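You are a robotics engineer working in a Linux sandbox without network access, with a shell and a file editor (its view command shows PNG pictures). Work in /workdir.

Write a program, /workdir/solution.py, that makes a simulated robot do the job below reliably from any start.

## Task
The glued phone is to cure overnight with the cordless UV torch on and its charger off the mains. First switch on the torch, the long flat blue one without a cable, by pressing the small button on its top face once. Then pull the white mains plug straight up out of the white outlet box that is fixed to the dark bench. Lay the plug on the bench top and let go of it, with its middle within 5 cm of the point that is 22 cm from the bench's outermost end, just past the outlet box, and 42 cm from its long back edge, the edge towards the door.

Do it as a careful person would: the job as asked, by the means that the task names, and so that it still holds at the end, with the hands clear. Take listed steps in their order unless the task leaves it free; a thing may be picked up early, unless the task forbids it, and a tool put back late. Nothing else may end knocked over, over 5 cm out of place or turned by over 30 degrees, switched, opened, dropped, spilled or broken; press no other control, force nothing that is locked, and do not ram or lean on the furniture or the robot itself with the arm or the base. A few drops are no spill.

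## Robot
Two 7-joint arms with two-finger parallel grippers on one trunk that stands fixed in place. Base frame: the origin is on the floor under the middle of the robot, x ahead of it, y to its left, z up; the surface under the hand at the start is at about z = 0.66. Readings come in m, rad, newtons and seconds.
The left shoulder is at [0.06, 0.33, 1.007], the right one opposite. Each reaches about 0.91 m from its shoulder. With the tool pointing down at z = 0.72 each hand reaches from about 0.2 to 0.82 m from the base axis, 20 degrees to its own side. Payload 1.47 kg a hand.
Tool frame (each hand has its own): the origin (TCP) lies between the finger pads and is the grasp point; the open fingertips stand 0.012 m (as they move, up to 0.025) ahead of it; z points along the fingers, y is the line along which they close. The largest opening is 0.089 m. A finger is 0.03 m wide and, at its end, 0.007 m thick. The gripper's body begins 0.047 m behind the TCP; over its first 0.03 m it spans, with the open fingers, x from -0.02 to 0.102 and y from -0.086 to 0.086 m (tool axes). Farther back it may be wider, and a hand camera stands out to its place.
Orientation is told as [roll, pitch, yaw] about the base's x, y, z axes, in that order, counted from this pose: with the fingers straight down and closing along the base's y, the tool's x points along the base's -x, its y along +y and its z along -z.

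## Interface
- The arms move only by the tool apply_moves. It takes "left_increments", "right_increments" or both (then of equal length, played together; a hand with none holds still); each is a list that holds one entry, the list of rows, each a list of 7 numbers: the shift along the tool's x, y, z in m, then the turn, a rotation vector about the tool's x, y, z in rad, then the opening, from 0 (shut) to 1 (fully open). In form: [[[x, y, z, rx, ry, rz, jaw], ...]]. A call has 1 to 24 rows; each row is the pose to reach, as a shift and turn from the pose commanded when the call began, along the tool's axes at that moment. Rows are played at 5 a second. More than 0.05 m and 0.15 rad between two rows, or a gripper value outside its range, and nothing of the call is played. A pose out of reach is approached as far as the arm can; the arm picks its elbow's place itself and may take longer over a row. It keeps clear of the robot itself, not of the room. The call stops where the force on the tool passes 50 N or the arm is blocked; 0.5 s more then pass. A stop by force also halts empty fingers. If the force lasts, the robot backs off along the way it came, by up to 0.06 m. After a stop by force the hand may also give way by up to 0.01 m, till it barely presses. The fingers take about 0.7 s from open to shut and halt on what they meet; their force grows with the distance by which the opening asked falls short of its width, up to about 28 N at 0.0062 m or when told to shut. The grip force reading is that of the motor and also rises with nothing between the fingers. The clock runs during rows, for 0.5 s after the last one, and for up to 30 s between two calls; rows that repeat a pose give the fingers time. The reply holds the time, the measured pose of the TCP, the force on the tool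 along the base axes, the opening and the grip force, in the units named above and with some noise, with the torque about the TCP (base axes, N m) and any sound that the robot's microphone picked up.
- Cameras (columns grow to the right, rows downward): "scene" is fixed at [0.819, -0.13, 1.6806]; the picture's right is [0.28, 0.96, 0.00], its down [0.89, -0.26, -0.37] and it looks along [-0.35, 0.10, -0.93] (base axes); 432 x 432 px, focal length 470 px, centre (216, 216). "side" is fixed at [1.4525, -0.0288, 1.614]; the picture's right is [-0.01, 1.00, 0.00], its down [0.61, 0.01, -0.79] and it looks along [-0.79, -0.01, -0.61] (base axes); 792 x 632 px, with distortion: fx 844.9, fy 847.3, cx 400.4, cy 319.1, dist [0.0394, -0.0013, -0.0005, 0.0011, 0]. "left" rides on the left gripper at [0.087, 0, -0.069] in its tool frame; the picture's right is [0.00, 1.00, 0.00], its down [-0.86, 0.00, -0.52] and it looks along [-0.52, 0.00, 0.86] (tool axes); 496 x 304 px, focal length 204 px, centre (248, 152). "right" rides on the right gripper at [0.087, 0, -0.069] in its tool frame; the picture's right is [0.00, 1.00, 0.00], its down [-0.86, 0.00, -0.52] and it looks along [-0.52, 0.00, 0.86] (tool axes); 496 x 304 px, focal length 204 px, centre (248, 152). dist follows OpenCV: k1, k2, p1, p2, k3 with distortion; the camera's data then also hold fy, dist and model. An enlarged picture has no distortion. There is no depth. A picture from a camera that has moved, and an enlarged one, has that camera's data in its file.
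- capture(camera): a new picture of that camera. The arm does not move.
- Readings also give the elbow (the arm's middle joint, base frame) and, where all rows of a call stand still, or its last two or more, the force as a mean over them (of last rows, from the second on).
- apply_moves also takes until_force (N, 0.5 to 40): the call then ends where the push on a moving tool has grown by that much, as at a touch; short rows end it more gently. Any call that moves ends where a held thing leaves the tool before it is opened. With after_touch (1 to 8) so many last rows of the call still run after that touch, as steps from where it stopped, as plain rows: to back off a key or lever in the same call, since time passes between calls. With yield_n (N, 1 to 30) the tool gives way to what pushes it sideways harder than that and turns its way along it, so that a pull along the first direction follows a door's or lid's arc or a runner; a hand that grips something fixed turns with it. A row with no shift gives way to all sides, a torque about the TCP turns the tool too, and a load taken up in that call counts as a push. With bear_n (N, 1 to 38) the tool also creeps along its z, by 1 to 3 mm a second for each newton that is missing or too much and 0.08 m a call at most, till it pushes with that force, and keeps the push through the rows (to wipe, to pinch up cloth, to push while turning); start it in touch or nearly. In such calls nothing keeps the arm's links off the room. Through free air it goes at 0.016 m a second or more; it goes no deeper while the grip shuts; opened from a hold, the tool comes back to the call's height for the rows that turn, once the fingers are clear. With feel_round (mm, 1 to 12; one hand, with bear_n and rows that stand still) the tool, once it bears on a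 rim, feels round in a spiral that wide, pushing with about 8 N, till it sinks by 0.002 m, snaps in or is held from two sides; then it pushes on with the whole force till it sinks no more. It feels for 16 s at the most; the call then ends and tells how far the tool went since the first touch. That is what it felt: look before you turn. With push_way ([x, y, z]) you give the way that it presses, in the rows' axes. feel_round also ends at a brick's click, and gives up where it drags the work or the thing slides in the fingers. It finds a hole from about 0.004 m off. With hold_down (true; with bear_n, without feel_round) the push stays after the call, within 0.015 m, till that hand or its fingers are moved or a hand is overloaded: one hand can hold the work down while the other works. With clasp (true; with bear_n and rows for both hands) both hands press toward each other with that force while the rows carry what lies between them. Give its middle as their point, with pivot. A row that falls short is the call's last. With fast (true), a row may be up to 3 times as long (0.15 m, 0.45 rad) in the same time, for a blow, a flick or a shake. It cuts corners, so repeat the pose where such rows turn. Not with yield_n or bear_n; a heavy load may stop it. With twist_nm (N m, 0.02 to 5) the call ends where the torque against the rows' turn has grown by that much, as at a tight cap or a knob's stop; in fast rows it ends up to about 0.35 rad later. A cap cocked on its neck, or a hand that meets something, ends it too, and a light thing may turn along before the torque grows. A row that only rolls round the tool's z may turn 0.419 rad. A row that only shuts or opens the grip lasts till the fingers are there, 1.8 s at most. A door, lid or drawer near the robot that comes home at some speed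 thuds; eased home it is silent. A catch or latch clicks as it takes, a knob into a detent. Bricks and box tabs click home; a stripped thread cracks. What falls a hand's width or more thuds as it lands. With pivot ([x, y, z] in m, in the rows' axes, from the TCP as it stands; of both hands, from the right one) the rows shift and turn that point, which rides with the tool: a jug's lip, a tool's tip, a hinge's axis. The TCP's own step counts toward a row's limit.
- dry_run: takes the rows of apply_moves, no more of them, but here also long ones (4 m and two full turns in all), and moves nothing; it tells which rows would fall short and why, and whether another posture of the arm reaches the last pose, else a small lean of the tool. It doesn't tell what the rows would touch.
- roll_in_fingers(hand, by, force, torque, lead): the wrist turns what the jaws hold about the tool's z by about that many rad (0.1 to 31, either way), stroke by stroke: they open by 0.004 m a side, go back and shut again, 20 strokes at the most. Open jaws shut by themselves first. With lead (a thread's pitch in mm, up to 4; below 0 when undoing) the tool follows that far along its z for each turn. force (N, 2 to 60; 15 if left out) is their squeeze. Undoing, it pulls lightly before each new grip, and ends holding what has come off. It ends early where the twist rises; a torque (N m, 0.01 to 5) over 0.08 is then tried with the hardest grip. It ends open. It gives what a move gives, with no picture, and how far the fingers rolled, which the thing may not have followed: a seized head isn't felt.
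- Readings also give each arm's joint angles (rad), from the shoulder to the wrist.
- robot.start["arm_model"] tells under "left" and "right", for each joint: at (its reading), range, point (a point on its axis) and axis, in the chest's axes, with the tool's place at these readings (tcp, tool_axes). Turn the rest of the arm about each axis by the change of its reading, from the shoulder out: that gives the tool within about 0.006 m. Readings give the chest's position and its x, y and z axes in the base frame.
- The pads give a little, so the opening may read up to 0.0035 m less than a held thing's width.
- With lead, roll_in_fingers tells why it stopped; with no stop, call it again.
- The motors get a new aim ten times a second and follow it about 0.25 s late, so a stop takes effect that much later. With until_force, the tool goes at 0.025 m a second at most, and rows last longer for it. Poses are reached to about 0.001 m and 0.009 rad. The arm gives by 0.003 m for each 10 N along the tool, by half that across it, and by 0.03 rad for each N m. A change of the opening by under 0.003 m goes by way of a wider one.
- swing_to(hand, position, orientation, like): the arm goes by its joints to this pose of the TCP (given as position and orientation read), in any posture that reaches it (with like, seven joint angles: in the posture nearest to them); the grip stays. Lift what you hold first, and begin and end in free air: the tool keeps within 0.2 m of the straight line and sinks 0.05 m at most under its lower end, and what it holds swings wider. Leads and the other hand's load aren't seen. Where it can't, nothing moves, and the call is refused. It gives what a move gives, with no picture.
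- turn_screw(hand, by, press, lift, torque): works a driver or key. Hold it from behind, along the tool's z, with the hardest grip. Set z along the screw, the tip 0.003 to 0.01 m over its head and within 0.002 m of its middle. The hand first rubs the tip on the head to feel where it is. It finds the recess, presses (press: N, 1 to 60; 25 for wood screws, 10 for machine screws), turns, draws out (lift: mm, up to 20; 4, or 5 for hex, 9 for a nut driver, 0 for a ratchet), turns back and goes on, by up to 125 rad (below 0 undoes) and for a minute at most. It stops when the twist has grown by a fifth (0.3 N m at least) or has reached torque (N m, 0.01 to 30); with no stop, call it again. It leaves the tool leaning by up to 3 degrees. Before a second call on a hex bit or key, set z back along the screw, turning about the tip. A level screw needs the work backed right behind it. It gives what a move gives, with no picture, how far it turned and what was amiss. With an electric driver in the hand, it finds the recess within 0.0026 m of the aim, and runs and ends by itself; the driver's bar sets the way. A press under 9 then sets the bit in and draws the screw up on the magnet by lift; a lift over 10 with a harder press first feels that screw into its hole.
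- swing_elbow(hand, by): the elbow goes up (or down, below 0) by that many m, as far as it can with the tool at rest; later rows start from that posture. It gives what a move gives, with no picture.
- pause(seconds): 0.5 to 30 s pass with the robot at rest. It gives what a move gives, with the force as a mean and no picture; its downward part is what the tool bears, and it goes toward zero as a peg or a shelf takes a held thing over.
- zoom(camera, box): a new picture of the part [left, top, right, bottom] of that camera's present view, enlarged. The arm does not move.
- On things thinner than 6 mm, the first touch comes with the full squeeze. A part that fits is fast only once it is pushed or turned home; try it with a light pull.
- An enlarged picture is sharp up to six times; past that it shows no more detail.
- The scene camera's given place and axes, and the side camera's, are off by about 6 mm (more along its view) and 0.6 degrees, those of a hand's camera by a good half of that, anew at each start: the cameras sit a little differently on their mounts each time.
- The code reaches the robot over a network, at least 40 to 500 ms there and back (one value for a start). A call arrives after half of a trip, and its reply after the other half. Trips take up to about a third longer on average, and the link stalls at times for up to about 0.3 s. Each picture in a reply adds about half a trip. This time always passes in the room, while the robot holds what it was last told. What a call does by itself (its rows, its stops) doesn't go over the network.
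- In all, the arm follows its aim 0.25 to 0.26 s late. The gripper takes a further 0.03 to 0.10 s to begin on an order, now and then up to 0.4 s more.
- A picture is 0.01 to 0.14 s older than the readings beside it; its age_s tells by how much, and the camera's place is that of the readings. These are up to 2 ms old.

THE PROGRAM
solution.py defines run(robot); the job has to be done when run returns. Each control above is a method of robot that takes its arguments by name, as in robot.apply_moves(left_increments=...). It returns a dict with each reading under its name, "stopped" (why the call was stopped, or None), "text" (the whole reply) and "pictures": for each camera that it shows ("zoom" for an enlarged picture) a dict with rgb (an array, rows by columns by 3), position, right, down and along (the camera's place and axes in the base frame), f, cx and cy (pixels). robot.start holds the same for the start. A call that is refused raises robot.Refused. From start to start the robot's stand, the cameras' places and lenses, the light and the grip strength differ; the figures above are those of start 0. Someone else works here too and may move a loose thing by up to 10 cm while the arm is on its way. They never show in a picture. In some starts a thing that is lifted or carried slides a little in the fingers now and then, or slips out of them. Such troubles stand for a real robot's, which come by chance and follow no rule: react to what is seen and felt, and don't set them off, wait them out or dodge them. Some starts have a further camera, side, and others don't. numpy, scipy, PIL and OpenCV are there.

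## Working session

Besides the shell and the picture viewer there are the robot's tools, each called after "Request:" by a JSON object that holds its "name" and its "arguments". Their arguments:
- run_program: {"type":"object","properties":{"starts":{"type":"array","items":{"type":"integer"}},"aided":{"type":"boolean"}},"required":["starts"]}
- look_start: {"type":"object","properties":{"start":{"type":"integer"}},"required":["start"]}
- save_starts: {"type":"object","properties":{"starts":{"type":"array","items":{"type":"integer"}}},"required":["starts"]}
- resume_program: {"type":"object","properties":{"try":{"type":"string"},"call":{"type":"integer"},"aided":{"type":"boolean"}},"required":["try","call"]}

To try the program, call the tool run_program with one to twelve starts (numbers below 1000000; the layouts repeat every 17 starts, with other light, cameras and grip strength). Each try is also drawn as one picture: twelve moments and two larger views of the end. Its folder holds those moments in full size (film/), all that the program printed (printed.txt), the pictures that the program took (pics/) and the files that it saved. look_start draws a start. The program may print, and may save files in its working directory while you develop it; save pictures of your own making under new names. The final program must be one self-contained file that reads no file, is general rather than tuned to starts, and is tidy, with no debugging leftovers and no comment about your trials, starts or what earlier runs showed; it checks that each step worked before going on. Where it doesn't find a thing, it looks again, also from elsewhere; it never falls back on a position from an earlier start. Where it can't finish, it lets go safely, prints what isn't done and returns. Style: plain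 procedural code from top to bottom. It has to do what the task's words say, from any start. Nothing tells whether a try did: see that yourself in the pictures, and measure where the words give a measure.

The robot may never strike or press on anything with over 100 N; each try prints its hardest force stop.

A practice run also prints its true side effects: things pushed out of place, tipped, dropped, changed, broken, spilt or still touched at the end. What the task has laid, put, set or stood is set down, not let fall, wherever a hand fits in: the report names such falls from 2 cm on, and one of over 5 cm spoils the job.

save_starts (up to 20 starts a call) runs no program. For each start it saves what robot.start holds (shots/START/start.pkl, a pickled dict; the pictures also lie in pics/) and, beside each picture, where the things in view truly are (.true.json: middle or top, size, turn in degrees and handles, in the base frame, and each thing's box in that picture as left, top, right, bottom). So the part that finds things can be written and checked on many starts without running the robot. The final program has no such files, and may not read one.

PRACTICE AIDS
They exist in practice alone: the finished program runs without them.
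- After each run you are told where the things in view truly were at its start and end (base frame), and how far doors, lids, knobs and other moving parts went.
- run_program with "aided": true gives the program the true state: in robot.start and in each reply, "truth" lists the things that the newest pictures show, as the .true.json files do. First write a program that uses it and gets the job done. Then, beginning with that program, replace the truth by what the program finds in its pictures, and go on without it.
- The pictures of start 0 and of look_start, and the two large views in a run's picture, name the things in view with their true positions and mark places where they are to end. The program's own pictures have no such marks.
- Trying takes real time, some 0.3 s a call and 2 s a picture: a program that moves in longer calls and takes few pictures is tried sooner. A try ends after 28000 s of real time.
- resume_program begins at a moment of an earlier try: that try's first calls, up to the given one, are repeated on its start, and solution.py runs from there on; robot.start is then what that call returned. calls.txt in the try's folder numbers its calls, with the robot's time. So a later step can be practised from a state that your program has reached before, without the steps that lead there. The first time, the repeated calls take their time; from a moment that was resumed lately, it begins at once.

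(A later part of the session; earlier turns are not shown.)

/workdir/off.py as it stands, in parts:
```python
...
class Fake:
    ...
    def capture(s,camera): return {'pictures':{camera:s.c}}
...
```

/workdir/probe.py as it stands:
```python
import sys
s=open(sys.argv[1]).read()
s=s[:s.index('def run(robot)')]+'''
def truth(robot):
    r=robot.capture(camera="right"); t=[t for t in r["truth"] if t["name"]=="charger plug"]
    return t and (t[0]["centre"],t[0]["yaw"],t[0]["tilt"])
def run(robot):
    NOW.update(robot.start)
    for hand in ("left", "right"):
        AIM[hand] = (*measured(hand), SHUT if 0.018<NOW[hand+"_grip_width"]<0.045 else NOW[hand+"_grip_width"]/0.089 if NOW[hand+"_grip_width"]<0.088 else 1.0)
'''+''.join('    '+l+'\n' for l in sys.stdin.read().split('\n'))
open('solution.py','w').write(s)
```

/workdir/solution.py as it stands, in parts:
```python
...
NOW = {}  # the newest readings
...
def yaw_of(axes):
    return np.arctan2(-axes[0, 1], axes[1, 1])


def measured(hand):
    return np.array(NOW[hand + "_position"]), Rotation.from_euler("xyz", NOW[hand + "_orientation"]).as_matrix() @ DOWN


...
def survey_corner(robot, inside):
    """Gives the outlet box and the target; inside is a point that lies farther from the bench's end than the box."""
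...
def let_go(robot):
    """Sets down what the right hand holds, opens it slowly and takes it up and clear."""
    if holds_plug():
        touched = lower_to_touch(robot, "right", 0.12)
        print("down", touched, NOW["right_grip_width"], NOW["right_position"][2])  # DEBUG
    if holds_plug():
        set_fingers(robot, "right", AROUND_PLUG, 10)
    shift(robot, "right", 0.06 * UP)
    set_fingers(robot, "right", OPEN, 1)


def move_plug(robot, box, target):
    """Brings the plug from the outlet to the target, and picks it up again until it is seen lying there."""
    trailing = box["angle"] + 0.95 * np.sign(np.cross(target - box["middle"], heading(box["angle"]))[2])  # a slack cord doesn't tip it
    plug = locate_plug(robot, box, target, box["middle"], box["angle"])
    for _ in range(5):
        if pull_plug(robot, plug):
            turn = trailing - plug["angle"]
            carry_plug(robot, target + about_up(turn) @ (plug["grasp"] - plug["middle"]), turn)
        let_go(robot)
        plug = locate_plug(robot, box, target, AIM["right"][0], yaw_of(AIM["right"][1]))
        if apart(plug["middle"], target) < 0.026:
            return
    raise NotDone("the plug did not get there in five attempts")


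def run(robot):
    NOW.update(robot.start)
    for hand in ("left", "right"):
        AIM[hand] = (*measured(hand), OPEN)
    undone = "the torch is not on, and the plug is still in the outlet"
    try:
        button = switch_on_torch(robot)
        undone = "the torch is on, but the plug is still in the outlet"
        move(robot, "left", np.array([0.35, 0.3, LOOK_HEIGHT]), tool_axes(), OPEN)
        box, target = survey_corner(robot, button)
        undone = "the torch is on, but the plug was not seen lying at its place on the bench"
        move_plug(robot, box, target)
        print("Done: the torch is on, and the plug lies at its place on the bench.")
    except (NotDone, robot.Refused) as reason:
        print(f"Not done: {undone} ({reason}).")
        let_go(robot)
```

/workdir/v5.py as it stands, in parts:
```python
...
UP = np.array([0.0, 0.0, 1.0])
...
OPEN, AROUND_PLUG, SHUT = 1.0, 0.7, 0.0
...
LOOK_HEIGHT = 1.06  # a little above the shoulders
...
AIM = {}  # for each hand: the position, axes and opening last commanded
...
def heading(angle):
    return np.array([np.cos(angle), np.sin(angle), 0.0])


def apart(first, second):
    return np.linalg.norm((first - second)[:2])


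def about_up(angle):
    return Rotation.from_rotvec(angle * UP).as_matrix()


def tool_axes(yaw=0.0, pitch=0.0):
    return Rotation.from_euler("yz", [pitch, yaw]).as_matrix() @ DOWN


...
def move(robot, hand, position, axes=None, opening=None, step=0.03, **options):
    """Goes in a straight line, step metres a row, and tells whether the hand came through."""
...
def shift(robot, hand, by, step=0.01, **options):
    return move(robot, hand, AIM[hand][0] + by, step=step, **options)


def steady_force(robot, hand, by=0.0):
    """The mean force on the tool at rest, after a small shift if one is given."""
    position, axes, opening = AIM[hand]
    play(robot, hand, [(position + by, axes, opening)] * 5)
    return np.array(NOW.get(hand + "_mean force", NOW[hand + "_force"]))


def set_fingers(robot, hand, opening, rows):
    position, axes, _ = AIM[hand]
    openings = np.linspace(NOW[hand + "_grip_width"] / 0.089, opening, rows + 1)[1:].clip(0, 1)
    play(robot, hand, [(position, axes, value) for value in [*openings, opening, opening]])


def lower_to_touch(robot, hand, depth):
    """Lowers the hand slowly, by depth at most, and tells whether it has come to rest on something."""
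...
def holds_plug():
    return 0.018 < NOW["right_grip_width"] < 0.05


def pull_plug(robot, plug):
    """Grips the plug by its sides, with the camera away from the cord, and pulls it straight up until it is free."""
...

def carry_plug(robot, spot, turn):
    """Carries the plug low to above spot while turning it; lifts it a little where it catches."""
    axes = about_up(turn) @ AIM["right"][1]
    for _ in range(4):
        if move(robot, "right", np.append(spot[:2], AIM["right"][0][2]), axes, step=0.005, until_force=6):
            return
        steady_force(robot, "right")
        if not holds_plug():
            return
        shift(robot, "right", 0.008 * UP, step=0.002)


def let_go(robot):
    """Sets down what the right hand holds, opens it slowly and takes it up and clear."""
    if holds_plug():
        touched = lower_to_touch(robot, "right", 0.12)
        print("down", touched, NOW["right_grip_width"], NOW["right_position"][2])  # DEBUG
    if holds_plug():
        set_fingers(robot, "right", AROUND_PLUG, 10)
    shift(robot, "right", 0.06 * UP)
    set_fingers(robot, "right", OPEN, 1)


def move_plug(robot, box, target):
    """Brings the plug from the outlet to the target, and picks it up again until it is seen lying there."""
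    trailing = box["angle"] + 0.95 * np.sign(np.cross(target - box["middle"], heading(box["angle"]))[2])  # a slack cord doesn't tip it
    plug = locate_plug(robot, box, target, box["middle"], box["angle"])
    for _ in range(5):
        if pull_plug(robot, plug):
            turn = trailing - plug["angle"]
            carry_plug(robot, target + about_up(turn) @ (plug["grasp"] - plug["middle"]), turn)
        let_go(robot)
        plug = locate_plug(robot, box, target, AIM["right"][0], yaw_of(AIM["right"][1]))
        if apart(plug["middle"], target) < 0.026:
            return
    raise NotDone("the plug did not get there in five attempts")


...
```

View /workdir/runs/017_start201/film.png

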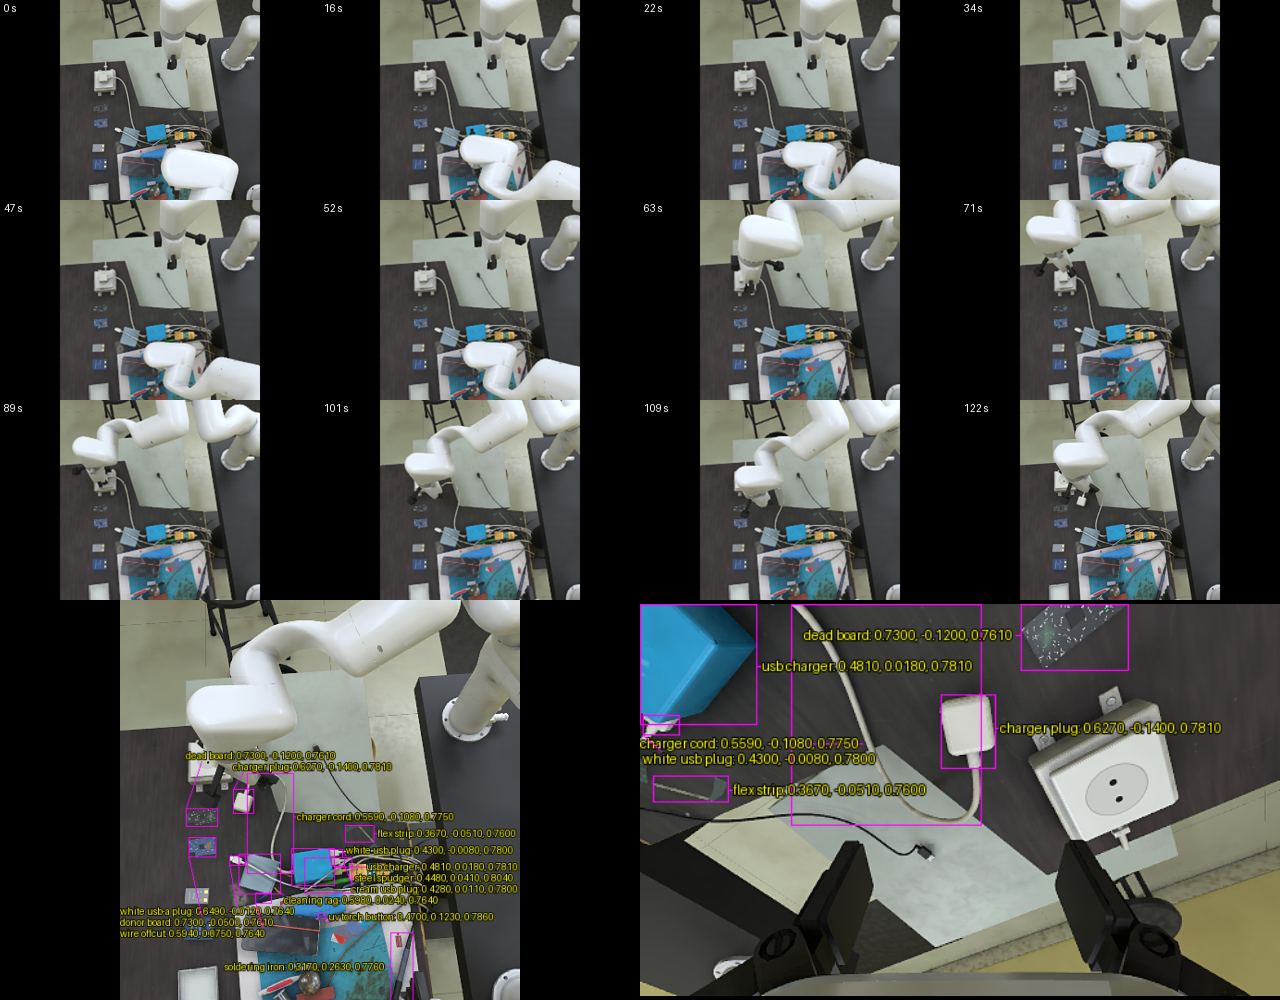

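```bash
cd /workdir && cp v5.py v6.py && python - <<'E'
s=open('v6.py').read()
old=s[s.index('def carry_plug'):s.index('def let_go')]
new='''def carry_plug(robot, spot, axes):
    """Carries the plug at its present height to above spot; lifts it a little where it catches."""
    for _ in range(4):
        if not holds_plug() or move(robot, "right", np.append(spot[:2], AIM["right"][0][2]), axes, step=0.005, until_force=6):
            return
        steady_force(robot, "right")
        shift(robot, "right", 0.008 * UP, step=0.002)


def place_plug(robot, spot, axes, beyond):
    """Brings the plug to just above the bench. Drawn past its place and eased back, the springy cord no longer pushes it."""
    carry_plug(robot, spot, axes)
    if holds_plug() and lower_to_touch(robot, "right", 0.12):
        shift(robot, "right", 0.009 * UP, step=0.002)
        carry_plug(robot, spot + beyond, axes)
        carry_plug(robot, spot, axes)


'''
s=s.replace(old,new)
s=s.replace('''    trailing = box["angle"] + 0.95 * np.sign(np.cross(target - box["middle"], heading(box["angle"]))[2])  # a slack cord doesn't tip it
''','''    way = (target - box["middle"]) * [1, 1, 0] / apart(target, box["middle"])
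    trailing = box["angle"] + 1.2 * np.sign(np.cross(way, heading(box["angle"]))[2])  # a slack cord doesn't tip the plug
''')
s=s.replace('''            turn = trailing - plug["angle"]
            carry_plug(robot, target + about_up(turn) @ (plug["grasp"] - plug["middle"]), turn)
''','''            turn = about_up(trailing - plug["angle"])
            place_plug(robot, target + turn @ (plug["grasp"] - plug["middle"]), turn @ AIM["right"][1], 0.035 * way)
''')
open('v6.py','w').write(s)
E
python probe.py v6.py <<'E'
move(robot, "left", np.array([0.35, 0.3, LOOK_HEIGHT]), tool_axes(), OPEN)
P=np.array([t for t in robot.capture(camera="scene")["truth"] if t["name"]=="charger plug"][0]["centre"]); P[2]=0.823
target=P+[-0.077,0.111,-0.063]
move(robot,"right",P+[-0.1,0,0.15],tool_axes(np.pi),OPEN)
pull_plug(robot,{"grasp":P,"angle":np.pi,"seated":True})
rng=np.random.default_rng(int(robot.start["pictures"]["right"]["rgb"].sum()))
V=[(0.95,0.035,-0.57),(1.2,0.035,-0.57),(1.2,0.035,-0.3),(1.2,0.025,-0.57),(1.05,0.045,-0.45)]
def rel():
    c,y,tl=truth(robot); return (round(1000*(c[0]-target[0])),round(1000*(c[1]-target[1])),int(y),tl)
turn,over,dx=V[rng.integers(len(V))]; d=np.array([dx,np.sqrt(1-dx*dx),0])
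place_plug(robot,target,tool_axes(np.pi+turn),over*d)
lower_to_touch(robot,"right",0.03); a=rel()
set_fingers(robot,"right",0.95,12); b=rel()
set_fingers(robot,"right",SHUT,10); shift(robot,"right",0.005*UP,step=0.002); set_fingers(robot,"right",0.95,1); c=rel()
print((turn,over,dx),a,b,c)
shift(robot,"right",0.06*UP)
E
```

```text
(no output)
```

Request:
{"name": "run_program", "arguments": {"starts": [201,202,203,204,205,206,207,208], "aided": true}}

```text
start 201: the program ran to its end; ended at 80 s after 33 calls; force stops 0; side effects: none; picture: runs/028_start201/film.png
truly, at the start (base frame, m): uv torch button middle [0.47, 0.123, 0.786], slid to -0.0 (shut 0.0, open 0.002); charger plug middle [0.705, -0.25, 0.802], turned -90.0 degrees; steel spudger middle [0.448, 0.041, 0.804], turned 121.0 degrees; red backing film middle [0.415, 0.16, 0.77], turned -90.0 degrees; dirty usb cable middle [0.404, 0.183, 0.771]; brown usb-c plug middle [0.445, 0.132, 0.769], turned -76.0 degrees; uv curing torch middle [0.485, 0.11, 0.776], turned -79.0 degrees; round opening pick middle [0.395, 0.15, 0.77], turned -90.0 degrees; rubber band middle [0.554, 0.139, 0.791], turned -101.0 degrees; smartphone middle [0.556, 0.155, 0.791], turned -99.0 degrees; flux tin middle [0.503, 0.254, 0.786], turned -90.0 degrees; contact eraser middle [0.516, 0.223, 0.773], turned -90.0 degrees; gold usb plug middle [0.426, 0.033, 0.78], turned -85.0 degrees; green screwdriver middle [0.447, 0.056, 0.765], turned -83.0 degrees; cleaning toothbrush middle [0.535, 0.246, 0.777], turned -73.0 degrees; blue bit holder middle [0.396, 0.061, 0.763], turned -71.0 degrees
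truly, at the end (base frame, m): uv torch button middle [0.47, 0.123, 0.786], slid to -0.0 (shut 0.0, open 0.002); charger plug middle [0.643, -0.157, 0.781], turned -33.0 degrees; charger cord middle [0.562, -0.112, 0.773]; dead board middle [0.73, -0.12, 0.761], turned -84.0 degrees; white usb-a plug middle [0.649, -0.012, 0.764], turned -117.0 degrees; donor board middle [0.73, -0.05, 0.761], turned -87.0 degrees; cleaning rag middle [0.598, 0.024, 0.764]; usb charger middle [0.481, 0.018, 0.781], turned -85.0 degrees; wire offcut middle [0.561, 0.062, 0.762], turned -90.0 degrees; wire offcut middle [0.594, 0.075, 0.764], turned -153.0 degrees; phone cell middle [0.74, 0.06, 0.763], turned -94.0 degrees; white usb plug middle [0.43, -0.008, 0.78], turned -85.0 degrees; steel spudger middle [0.448, 0.041, 0.804], turned 121.0 degrees; pull tab middle [0.553, 0.091, 0.767], turned -90.0 degrees; cream usb plug middle [0.428, 0.011, 0.78], turned -85.0 degrees; gold usb plug middle [0.426, 0.033, 0.78], turned -85.0 degrees
truly, parts that move: uv torch button slides from 0 (shut) to 2 (open) mm: -0 at the start, -0 to -0 on the way, -0 at the end; tweezer leaf turns from 0 (shut) to 10 (open) degrees: -0 at the start, -0 to -0 on the way, -0 at the end
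(1.2, 0.035, -0.3) (0, 2, -21, 9) (1, -3, -21, 3) (15, -19, -33, 2)

start 202: the program ran to its end; ended at 83 s after 33 calls; force stops 0; side effects: none; picture: runs/028_start202/film.png
truly, at the start (base frame, m): uv torch button middle [0.47, 0.173, 0.786], slid to -0.0 (shut 0.0, open 0.002); charger plug middle [0.705, -0.2, 0.802], turned -90.0 degrees; steel spudger middle [0.448, 0.091, 0.804], turned 121.0 degrees; gold usb plug middle [0.426, 0.083, 0.78], turned -85.0 degrees; cream usb plug middle [0.428, 0.061, 0.78], turned -85.0 degrees; white usb plug middle [0.43, 0.042, 0.78], turned -85.0 degrees; glue tube middle [0.342, 0.088, 0.775], turned -93.0 degrees; blue bit holder middle [0.396, 0.111, 0.763], turned -71.0 degrees; usb charger middle [0.481, 0.068, 0.781], turned -85.0 degrees; black usb-c plug middle [0.361, 0.112, 0.763], turned -86.0 degrees; green screwdriver middle [0.447, 0.106, 0.765], turned -83.0 degrees; cable tag middle [0.345, 0.105, 0.762], turned -90.0 degrees; gold usb-c plug middle [0.338, 0.053, 0.763], turned -96.0 degrees; foil scrap middle [0.417, 0.07, 0.761], turned -90.0 degrees; uv curing torch middle [0.485, 0.16, 0.776], turned -79.0 degrees; charger cord middle [0.596, -0.067, 0.78]
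truly, at the end (base frame, m): uv torch button middle [0.47, 0.173, 0.786], slid to -0.0 (shut 0.0, open 0.002); charger plug middle [0.643, -0.108, 0.781], turned -36.0 degrees; charger cord middle [0.56, -0.061, 0.774]; dead board middle [0.73, -0.07, 0.761], turned -84.0 degrees; white usb-a plug middle [0.649, 0.038, 0.764], turned -117.0 degrees; donor board middle [0.73, 0.0, 0.761], turned -87.0 degrees; cleaning rag middle [0.598, 0.074, 0.764]; wire offcut middle [0.543, 0.076, 0.762], turned -90.0 degrees; usb charger middle [0.481, 0.068, 0.781], turned -85.0 degrees; wire offcut middle [0.561, 0.112, 0.762], turned -90.0 degrees; wire offcut middle [0.594, 0.125, 0.764], turned -153.0 degrees; phone cell middle [0.74, 0.11, 0.763], turned -94.0 degrees; white usb plug middle [0.43, 0.042, 0.78], turned -85.0 degrees; steel spudger middle [0.448, 0.091, 0.804], turned 121.0 degrees; pull tab middle [0.553, 0.141, 0.767], turned -90.0 degrees; cream usb plug middle [0.428, 0.061, 0.78], turned -85.0 degrees
truly, parts that move: uv torch button slides from 0 (shut) to 2 (open) mm: -0 at the start, -0 to -0 on the way, -0 at the end
(1.05, 0.045, -0.45) (0, 0, -30, 0) (1, -2, -27, 2) (15, -19, -36, 3)

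start 203: the program ran to its end; ended at 90 s after 31 calls; force stops 0; side effects: none; picture: runs/028_start203/film.png
truly, at the start (base frame, m): uv torch button middle [0.47, 0.173, 0.786], slid to -0.0 (shut 0.0, open 0.002); charger plug middle [0.705, -0.2, 0.802], turned -90.0 degrees; steel spudger middle [0.448, 0.091, 0.804], turned 121.0 degrees; gold usb plug middle [0.426, 0.083, 0.78], turned -85.0 degrees; usb charger middle [0.481, 0.068, 0.781], turned -85.0 degrees; cream usb plug middle [0.428, 0.061, 0.78], turned -85.0 degrees; uv curing torch middle [0.485, 0.16, 0.776], turned -79.0 degrees; white usb plug middle [0.43, 0.042, 0.78], turned -85.0 degrees; green screwdriver middle [0.447, 0.106, 0.765], turned -83.0 degrees; brown usb-c plug middle [0.445, 0.182, 0.769], turned -76.0 degrees; rubber band middle [0.554, 0.189, 0.791], turned -101.0 degrees; blue bit holder middle [0.396, 0.111, 0.763], turned -71.0 degrees; smartphone middle [0.556, 0.205, 0.791], turned -99.0 degrees; foil scrap middle [0.417, 0.07, 0.761], turned -90.0 degrees; red backing film middle [0.415, 0.21, 0.77], turned -90.0 degrees; round opening pick middle [0.395, 0.2, 0.77], turned -90.0 degrees
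truly, at the end (base frame, m): uv torch button middle [0.47, 0.173, 0.786], slid to -0.0 (shut 0.0, open 0.002); charger plug middle [0.658, -0.123, 0.781], turned -42.0 degrees; charger cord middle [0.568, -0.064, 0.775]; dead board middle [0.73, -0.07, 0.761], turned -84.0 degrees; white usb-a plug middle [0.649, 0.038, 0.764], turned -117.0 degrees; donor board middle [0.73, 0.0, 0.761], turned -87.0 degrees; cleaning rag middle [0.598, 0.074, 0.764]; wire offcut middle [0.543, 0.076, 0.762], turned -90.0 degrees; usb charger middle [0.481, 0.068, 0.781], turned -85.0 degrees; wire offcut middle [0.561, 0.112, 0.762], turned -90.0 degrees; wire offcut middle [0.594, 0.125, 0.764], turned -153.0 degrees; white usb plug middle [0.43, 0.042, 0.78], turned -85.0 degrees; phone cell middle [0.74, 0.11, 0.763], turned -94.0 degrees; steel spudger middle [0.448, 0.091, 0.804], turned 121.0 degrees; pull tab middle [0.553, 0.141, 0.767], turned -90.0 degrees; cream usb plug middle [0.428, 0.061, 0.78], turned -85.0 degrees
truly, parts that move: uv torch button slides from 0 (shut) to 2 (open) mm: -0 at the start, -0 to -0 on the way, -0 at the end
(1.2, 0.025, -0.57) (-2, 1, -22, 0) (0, -1, -20, 1) (14, -19, -30, 1)

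start 204: the program ran to its end; ended at 90 s after 31 calls; force stops 0; side effects: none; picture: runs/028_start204/film.png
truly, at the start (base frame, m): uv torch button middle [0.52, 0.173, 0.786], slid to -0.0 (shut 0.0, open 0.002); charger plug middle [0.755, -0.2, 0.802], turned -90.0 degrees; steel spudger middle [0.498, 0.091, 0.804], turned 121.0 degrees; round opening pick middle [0.445, 0.2, 0.77], turned -90.0 degrees; red backing film middle [0.465, 0.21, 0.77], turned -90.0 degrees; gold usb plug middle [0.476, 0.083, 0.78], turned -85.0 degrees; dirty usb cable middle [0.454, 0.233, 0.771]; brown usb-c plug middle [0.495, 0.182, 0.769], turned -76.0 degrees; glue tube middle [0.392, 0.088, 0.775], turned -93.0 degrees; uv curing torch middle [0.535, 0.16, 0.776], turned -79.0 degrees; blue bit holder middle [0.446, 0.111, 0.763], turned -71.0 degrees; black usb-c plug middle [0.411, 0.112, 0.763], turned -86.0 degrees; cream usb plug middle [0.478, 0.061, 0.78], turned -85.0 degrees; green screwdriver middle [0.497, 0.106, 0.765], turned -83.0 degrees; white usb plug middle [0.48, 0.042, 0.78], turned -85.0 degrees; usb charger middle [0.531, 0.068, 0.781], turned -85.0 degrees
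truly, at the end (base frame, m): uv torch button middle [0.52, 0.173, 0.786], slid to -0.0 (shut 0.0, open 0.002); charger plug middle [0.694, -0.112, 0.781], turned -38.0 degrees; charger cord middle [0.61, -0.061, 0.774]; dead board middle [0.78, -0.07, 0.761], turned -84.0 degrees; white usb-a plug middle [0.699, 0.038, 0.764], turned -117.0 degrees; donor board middle [0.78, 0.0, 0.761], turned -87.0 degrees; cleaning rag middle [0.648, 0.074, 0.764]; wire offcut middle [0.593, 0.076, 0.762], turned -90.0 degrees; usb charger middle [0.531, 0.068, 0.781], turned -85.0 degrees; wire offcut middle [0.611, 0.112, 0.762], turned -90.0 degrees; wire offcut middle [0.644, 0.125, 0.764], turned -153.0 degrees; phone cell middle [0.79, 0.11, 0.763], turned -94.0 degrees; white usb plug middle [0.48, 0.042, 0.78], turned -85.0 degrees; steel spudger middle [0.498, 0.091, 0.804], turned 121.0 degrees; pull tab middle [0.603, 0.141, 0.767], turned -90.0 degrees; cream usb plug middle [0.478, 0.061, 0.78], turned -85.0 degrees
truly, parts that move: uv torch button slides from 0 (shut) to 2 (open) mm: -0 at the start, -0 to -0 on the way, -0 at the end; tweezer leaf turns from 0 (shut) to 10 (open) degrees: -0 at the start, -0 to -0 on the way, -0 at the end
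(0.95, 0.035, -0.57) (-1, 0, -36, 0) (0, -4, -27, 3) (13, -22, -36, 2)

start 205: the program ran to its end; ended at 85 s after 31 calls; force stops 0; side effects: none; picture: runs/028_start205/film.png
truly, at the start (base frame, m): uv torch button middle [0.47, 0.123, 0.786], slid to -0.0 (shut 0.0, open 0.002); charger plug middle [0.705, -0.25, 0.802], turned -90.0 degrees; steel spudger middle [0.448, 0.041, 0.804], turned 121.0 degrees; gold usb plug middle [0.426, 0.033, 0.78], turned -85.0 degrees; cream usb plug middle [0.428, 0.011, 0.78], turned -85.0 degrees; glue tube middle [0.342, 0.038, 0.775], turned -93.0 degrees; white usb plug middle [0.43, -0.008, 0.78], turned -85.0 degrees; usb charger middle [0.481, 0.018, 0.781], turned -85.0 degrees; blue bit holder middle [0.396, 0.061, 0.763], turned -71.0 degrees; green screwdriver middle [0.447, 0.056, 0.765], turned -83.0 degrees; black usb-c plug middle [0.361, 0.062, 0.763], turned -86.0 degrees; uv curing torch middle [0.485, 0.11, 0.776], turned -79.0 degrees; round opening pick middle [0.395, 0.15, 0.77], turned -90.0 degrees; cable tag middle [0.345, 0.055, 0.762], turned -90.0 degrees; brown usb-c plug middle [0.445, 0.132, 0.769], turned -76.0 degrees; red backing film middle [0.415, 0.16, 0.77], turned -90.0 degrees
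truly, at the end (base frame, m): uv torch button middle [0.47, 0.123, 0.786], slid to -0.0 (shut 0.0, open 0.002); charger plug middle [0.64, -0.153, 0.781], turned -34.0 degrees; charger cord middle [0.559, -0.11, 0.774]; dead board middle [0.73, -0.12, 0.761], turned -84.0 degrees; white usb-a plug middle [0.649, -0.012, 0.764], turned -117.0 degrees; donor board middle [0.73, -0.05, 0.761], turned -87.0 degrees; cleaning rag middle [0.598, 0.024, 0.764]; wire offcut middle [0.543, 0.026, 0.762], turned -90.0 degrees; usb charger middle [0.481, 0.018, 0.781], turned -85.0 degrees; wire offcut middle [0.561, 0.062, 0.762], turned -90.0 degrees; wire offcut middle [0.594, 0.075, 0.764], turned -153.0 degrees; phone cell middle [0.74, 0.06, 0.763], turned -94.0 degrees; white usb plug middle [0.43, -0.008, 0.78], turned -85.0 degrees; steel spudger middle [0.448, 0.041, 0.804], turned 121.0 degrees; pull tab middle [0.553, 0.091, 0.767], turned -90.0 degrees; cream usb plug middle [0.428, 0.011, 0.78], turned -85.0 degrees
truly, parts that move: uv torch button slides from 0 (shut) to 2 (open) mm: -0 at the start, -0 to -0 on the way, -0 at the end; tweezer leaf turns from 0 (shut) to 10 (open) degrees: -0 at the start, -0 to -0 on the way, -0 at the end
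(1.05, 0.045, -0.45) (0, 1, -30, 4) (2, -1, -26, 3) (12, -14, -34, 4)

start 206: the program ran to its end; ended at 77 s after 31 calls; force stops 0; side effects: none; picture: runs/028_start206/film.png
truly, at the start (base frame, m): uv torch button middle [0.47, 0.173, 0.786], slid to -0.0 (shut 0.0, open 0.002); charger plug middle [0.705, -0.2, 0.802], turned -90.0 degrees; steel spudger middle [0.448, 0.091, 0.804], turned 121.0 degrees; gold usb plug middle [0.426, 0.083, 0.78], turned -85.0 degrees; uv curing torch middle [0.485, 0.16, 0.776], turned -79.0 degrees; usb charger middle [0.481, 0.068, 0.781], turned -85.0 degrees; cream usb plug middle [0.428, 0.061, 0.78], turned -85.0 degrees; brown usb-c plug middle [0.445, 0.182, 0.769], turned -76.0 degrees; green screwdriver middle [0.447, 0.106, 0.765], turned -83.0 degrees; white usb plug middle [0.43, 0.042, 0.78], turned -85.0 degrees; rubber band middle [0.554, 0.189, 0.791], turned -101.0 degrees; blue bit holder middle [0.396, 0.111, 0.763], turned -71.0 degrees; red backing film middle [0.415, 0.21, 0.77], turned -90.0 degrees; round opening pick middle [0.395, 0.2, 0.77], turned -90.0 degrees; smartphone middle [0.556, 0.205, 0.791], turned -99.0 degrees; foil scrap middle [0.417, 0.07, 0.761], turned -90.0 degrees
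truly, at the end (base frame, m): uv torch button middle [0.47, 0.173, 0.786], slid to -0.0 (shut 0.0, open 0.002); charger plug middle [0.645, -0.106, 0.781], turned -35.0 degrees; charger cord middle [0.562, -0.061, 0.774]; dead board middle [0.73, -0.07, 0.761], turned -84.0 degrees; white usb-a plug middle [0.649, 0.038, 0.764], turned -117.0 degrees; donor board middle [0.73, 0.0, 0.761], turned -87.0 degrees; cleaning rag middle [0.598, 0.074, 0.764]; wire offcut middle [0.543, 0.076, 0.762], turned -90.0 degrees; usb charger middle [0.481, 0.068, 0.781], turned -85.0 degrees; wire offcut middle [0.561, 0.112, 0.762], turned -90.0 degrees; wire offcut middle [0.594, 0.125, 0.764], turned -153.0 degrees; phone cell middle [0.74, 0.11, 0.763], turned -94.0 degrees; white usb plug middle [0.43, 0.042, 0.78], turned -85.0 degrees; steel spudger middle [0.448, 0.091, 0.804], turned 121.0 degrees; pull tab middle [0.553, 0.141, 0.767], turned -90.0 degrees; cream usb plug middle [0.428, 0.061, 0.78], turned -85.0 degrees
truly, parts that move: uv torch button slides from 0 (shut) to 2 (open) mm: -0 at the start, -0 to -0 on the way, -0 at the end
(1.05, 0.045, -0.45) (0, 0, -30, 0) (2, -3, -27, 4) (16, -18, -35, 3)

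start 207: the program ran to its end; ended at 86 s after 31 calls; force stops 0; side effects: none; picture: runs/028_start207/film.png
truly, at the start (base frame, m): uv torch button middle [0.52, 0.173, 0.786], slid to -0.0 (shut 0.0, open 0.002); charger plug middle [0.755, -0.2, 0.802], turned -90.0 degrees; steel spudger middle [0.498, 0.091, 0.804], turned 121.0 degrees; glue tube middle [0.392, 0.088, 0.775], turned -93.0 degrees; glue cap middle [0.334, 0.091, 0.767], turned -93.0 degrees; cable tag middle [0.395, 0.105, 0.762], turned -90.0 degrees; black usb-c plug middle [0.411, 0.112, 0.763], turned -86.0 degrees; gold usb plug middle [0.476, 0.083, 0.78], turned -85.0 degrees; round opening pick middle [0.445, 0.2, 0.77], turned -90.0 degrees; blue bit holder middle [0.446, 0.111, 0.763], turned -71.0 degrees; gold usb-c plug middle [0.388, 0.053, 0.763], turned -96.0 degrees; cream usb plug middle [0.478, 0.061, 0.78], turned -85.0 degrees; red backing film middle [0.465, 0.21, 0.77], turned -90.0 degrees; white usb plug middle [0.48, 0.042, 0.78], turned -85.0 degrees; green screwdriver middle [0.497, 0.106, 0.765], turned -83.0 degrees; dirty usb cable middle [0.454, 0.233, 0.771]
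truly, at the end (base frame, m): uv torch button middle [0.52, 0.173, 0.786], slid to -0.0 (shut 0.0, open 0.002); charger plug middle [0.692, -0.11, 0.781], turned -34.0 degrees; charger cord middle [0.611, -0.062, 0.774]; dead board middle [0.78, -0.07, 0.761], turned -84.0 degrees; white usb-a plug middle [0.699, 0.038, 0.764], turned -117.0 degrees; donor board middle [0.78, 0.0, 0.761], turned -87.0 degrees; cleaning rag middle [0.648, 0.074, 0.764]; wire offcut middle [0.593, 0.076, 0.762], turned -90.0 degrees; usb charger middle [0.531, 0.068, 0.781], turned -85.0 degrees; wire offcut middle [0.611, 0.112, 0.762], turned -90.0 degrees; wire offcut middle [0.644, 0.125, 0.764], turned -153.0 degrees; phone cell middle [0.79, 0.11, 0.763], turned -94.0 degrees; white usb plug middle [0.48, 0.042, 0.78], turned -85.0 degrees; steel spudger middle [0.498, 0.091, 0.804], turned 121.0 degrees; pull tab middle [0.603, 0.141, 0.767], turned -90.0 degrees; cream usb plug middle [0.478, 0.061, 0.78], turned -85.0 degrees
truly, parts that move: uv torch button slides from 0 (shut) to 2 (open) mm: -0 at the start, -0 to -0 on the way, -0 at the end; tweezer leaf turns from 0 (shut) to 10 (open) degrees: -0 at the start, -0 to -0 on the way, -0 at the end
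(1.2, 0.035, -0.57) (1, 0, -21, 10) (2, -3, -21, 3) (13, -22, -34, 1)

start 208: the program ran to its end; ended at 83 s after 33 calls; force stops 0; side effects: none; picture: runs/028_start208/film.png
truly, at the start (base frame, m): uv torch button middle [0.47, 0.123, 0.786], slid to -0.0 (shut 0.0, open 0.002); charger plug middle [0.705, -0.25, 0.802], turned -90.0 degrees; steel spudger middle [0.448, 0.041, 0.804], turned 121.0 degrees; uv curing torch middle [0.485, 0.11, 0.776], turned -79.0 degrees; brown usb-c plug middle [0.445, 0.132, 0.769], turned -76.0 degrees; red backing film middle [0.415, 0.16, 0.77], turned -90.0 degrees; rubber band middle [0.554, 0.139, 0.791], turned -101.0 degrees; smartphone middle [0.556, 0.155, 0.791], turned -99.0 degrees; round opening pick middle [0.395, 0.15, 0.77], turned -90.0 degrees; dirty usb cable middle [0.404, 0.183, 0.771]; gold usb plug middle [0.426, 0.033, 0.78], turned -85.0 degrees; flux tin middle [0.503, 0.254, 0.786], turned -90.0 degrees; usb charger middle [0.481, 0.018, 0.781], turned -85.0 degrees; contact eraser middle [0.516, 0.224, 0.773], turned -90.0 degrees; green screwdriver middle [0.447, 0.056, 0.765], turned -83.0 degrees; cream usb plug middle [0.428, 0.011, 0.78], turned -85.0 degrees
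truly, at the end (base frame, m): uv torch button middle [0.47, 0.123, 0.786], slid to -0.0 (shut 0.0, open 0.002); charger plug middle [0.644, -0.164, 0.781], turned -39.0 degrees; charger cord middle [0.56, -0.112, 0.774]; dead board middle [0.73, -0.12, 0.761], turned -84.0 degrees; white usb-a plug middle [0.649, -0.012, 0.764], turned -117.0 degrees; donor board middle [0.73, -0.05, 0.761], turned -87.0 degrees; cleaning rag middle [0.598, 0.024, 0.764]; wire offcut middle [0.543, 0.026, 0.762], turned -90.0 degrees; usb charger middle [0.481, 0.018, 0.781], turned -85.0 degrees; wire offcut middle [0.561, 0.062, 0.762], turned -90.0 degrees; wire offcut middle [0.594, 0.075, 0.764], turned -153.0 degrees; phone cell middle [0.74, 0.06, 0.763], turned -94.0 degrees; white usb plug middle [0.43, -0.008, 0.78], turned -85.0 degrees; steel spudger middle [0.448, 0.041, 0.804], turned 121.0 degrees; pull tab middle [0.553, 0.091, 0.767], turned -90.0 degrees; cream usb plug middle [0.428, 0.011, 0.78], turned -85.0 degrees
truly, parts that move: uv torch button slides from 0 (shut) to 2 (open) mm: -0 at the start, -0 to -0 on the way, -0 at the end; tweezer leaf turns from 0 (shut) to 10 (open) degrees: -0 at the start, -0 to -0 on the way, -0 at the end
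(0.95, 0.035, -0.57) (-1, -1, -35, 6) (-2, -7, -28, 4) (12, -23, -36, 3)
```

```bash
cd /workdir && python - <<'E'
import re
s=open('v6.py').read()
s=''.join(l for l in s.splitlines(True) if '# DEBUG' not in l)
s=s.replace('''    if holds_plug():
        touched = lower_to_touch(robot, "right", 0.12)
''','''    if holds_plug():
        lower_to_touch(robot, "right", 0.12)
''')
s=s.replace('''0.035 * way)
        let_go(robot)
''','''0.035 * way)
        if not holds_plug():
            print("The fingers have lost the plug; looking for it.")
        let_go(robot)
''')
s=s.replace('''        if apart(plug["middle"], target) < 0.026:
            return
''','''        miss = apart(plug["middle"], target)
        if miss < 0.026:
            return
        print(f"The plug is {100 * miss:.1f} cm from its place.")
''')
open('v7.py','w').write(s)
E
cat > harness2.py <<'E'
import sys
s=open(sys.argv[1]).read()
s=s[:s.index('def run(robot)')]+'''
def truth(robot):
    r=robot.capture(camera="right"); t=[t for t in r["truth"] if t["name"]=="charger plug"]
    return t and (t[0]["centre"],t[0]["yaw"],t[0]["tilt"])
_place=place_plug; _locate=locate_plug; K=[0]; RNG=[]; BOX=[]
def locate_plug(robot,*a):
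    p=_locate(robot,*a)
    if K[0]: print("  seen",p["middle"].round(3).tolist(),round(np.degrees(p["angle"])),"T",truth(robot))
    return p
def place_plug(robot,spot,axes,beyond):
    K[0]+=1; rng=RNG[0]; box=BOX[0]
    if K[0]>1: return _place(robot,spot,axes,beyond)
    if MODE=="move" or MODE=="mix" and rng.random()<0.4:
        while True:
            a,r=rng.uniform(0,6.28),rng.uniform(0.035,0.1); p=spot+r*heading(a); d=p-box["middle"]
            if d[1]>0.078 and p[0]-spot[0]>-0.02-0.2*(spot[1]-p[1]) and p[1]-spot[1]<0.075: break
        print("moved"); carry_plug(robot,p,about_up(rng.uniform(-0.5,0.1))@axes)
    else:
        share=rng.uniform(0.1,1); p0,a0,_=AIM["right"]
        t=np.arcsin(np.sin(yaw_of(axes)-yaw_of(a0)))
        carry_plug(robot,p0+share*(spot-p0),about_up(share*t)@a0); set_fingers(robot,"right",0.55,1); print("dropped",round(share,2))
        set_fingers(robot,"right",SHUT if share>0.45 else 0.7,1)
def run(robot):
    NOW.update(robot.start)
    for hand in ("left", "right"):
        AIM[hand] = (*measured(hand), OPEN)
    RNG.append(np.random.default_rng(int(robot.start["pictures"]["right"]["rgb"].sum())))
    move(robot, "left", np.array([0.35, 0.3, LOOK_HEIGHT]), tool_axes(), OPEN)
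    box, target = survey_corner(robot, np.array([0.5,0.2,0.8])); BOX.append(box); print("target",target.round(3))
    move_plug(robot,box,target)
MODE=%r
''' % sys.argv[2]
open('solution.py','w').write(s)
E
sed -n '/^def holds_plug/,$p' v7.py; python harness2.py v7.py mix
```

```text
def holds_plug():
    return 0.018 < NOW["right_grip_width"] < 0.05


def pull_plug(robot, plug):
    """Grips the plug by its sides, with the camera away from the cord, and pulls it straight up until it is free."""
    lean = 0.0 if plug["seated"] else 0.3  # a loose plug may lie where only a leaning hand reaches
    move(robot, "right", plug["grasp"] + 0.045 * UP, tool_axes(plug["angle"], lean), AROUND_PLUG, step=0.008)
    if not lower_to_touch(robot, "right", 0.085):
        return False
    shift(robot, "right", 0.0045 * UP, step=0.002)  # the fingertips come forward as they shut
    set_fingers(robot, "right", SHUT, 8)
    if not holds_plug():
        return False
    across = AIM["right"][1][:, 1]
    for _ in range(3):
        push = steady_force(robot, "right") @ across
        if abs(push) < 2:
            break
        shift(robot, "right", 0.00015 * push * across)
    for lift in (PLUG_PINS + 0.009, 0.006, 0.006):
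        shift(robot, "right", lift * UP, step=0.002)
        if steady_force(robot, "right")[2] > -4:
            return holds_plug()
    return False


def carry_plug(robot, spot, axes):
    """Carries the plug at its present height to above spot; lifts it a little where it catches."""
    for _ in range(4):
        if not holds_plug() or move(robot, "right", np.append(spot[:2], AIM["right"][0][2]), axes, step=0.005, until_force=6):
            return
        steady_force(robot, "right")
        shift(robot, "right", 0.008 * UP, step=0.002)


def place_plug(robot, spot, axes, beyond):
    """Brings the plug to just above the bench. Drawn past its place and eased back, the springy cord no longer pushes it."""
    carry_plug(robot, spot, axes)
    if holds_plug() and lower_to_touch(robot, "right", 0.12):
        shift(robot, "right", 0.009 * UP, step=0.002)
        carry_plug(robot, spot + beyond, axes)
        carry_plug(robot, spot, axes)


def let_go(robot):
    """Sets down what the right hand holds, opens it slowly and takes it up and clear."""
    if holds_plug():
        lower_to_touch(robot, "right", 0.12)
    if holds_plug():
        set_fingers(robot, "right", AROUND_PLUG, 10)
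    shift(robot, "right", 0.06 * UP)
    set_fingers(robot, "right", OPEN, 1)


def move_plug(robot, box, target):
    """Brings the plug from the outlet to the target, and picks it up again until it is seen lying there."""
    way = (target - box["middle"]) * [1, 1, 0] / apart(target, box["middle"])
    trailing = box["angle"] + 1.2 * np.sign(np.cross(way, heading(box["angle"]))[2])  # a slack cord doesn't tip the plug
    plug = locate_plug(robot, box, target, box["middle"], box["angle"])
    for _ in range(5):
        if pull_plug(robot, plug):
            turn = about_up(trailing - plug["angle"])
            place_plug(robot, target + turn @ (plug["grasp"] - plug["middle"]), turn @ AIM["right"][1], 0.035 * way)
        if not holds_plug():
            print("The fingers have lost the plug; looking for it.")
        let_go(robot)
        plug = locate_plug(robot, box, target, AIM["right"][0], yaw_of(AIM["right"][1]))
        miss = apart(plug["middle"], target)
        if miss < 0.026:
            return
        print(f"The plug is {100 * miss:.1f} cm from its place.")
    raise NotDone("the plug did not get there in five attempts")


def run(robot):
    NOW.update(robot.start)
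    for hand in ("left", "right"):
        AIM[hand] = (*measured(hand), OPEN)
    undone = "the torch is not on, and the plug is still in the outlet"
    try:
        button = switch_on_torch(robot)
        undone = "the torch is on, but the plug is still in the outlet"
        move(robot, "left", np.array([0.35, 0.3, LOOK_HEIGHT]), tool_axes(), OPEN)
        box, target = survey_corner(robot, button)
        undone = "the torch is on, but the plug was not seen lying at its place on the bench"
        move_plug(robot, box, target)
        print("Done: the torch is on, and the plug lies at its place on the bench.")
    except (NotDone, robot.Refused) as reason:
        print(f"Not done: {undone} ({reason}).")
        let_go(robot)
```

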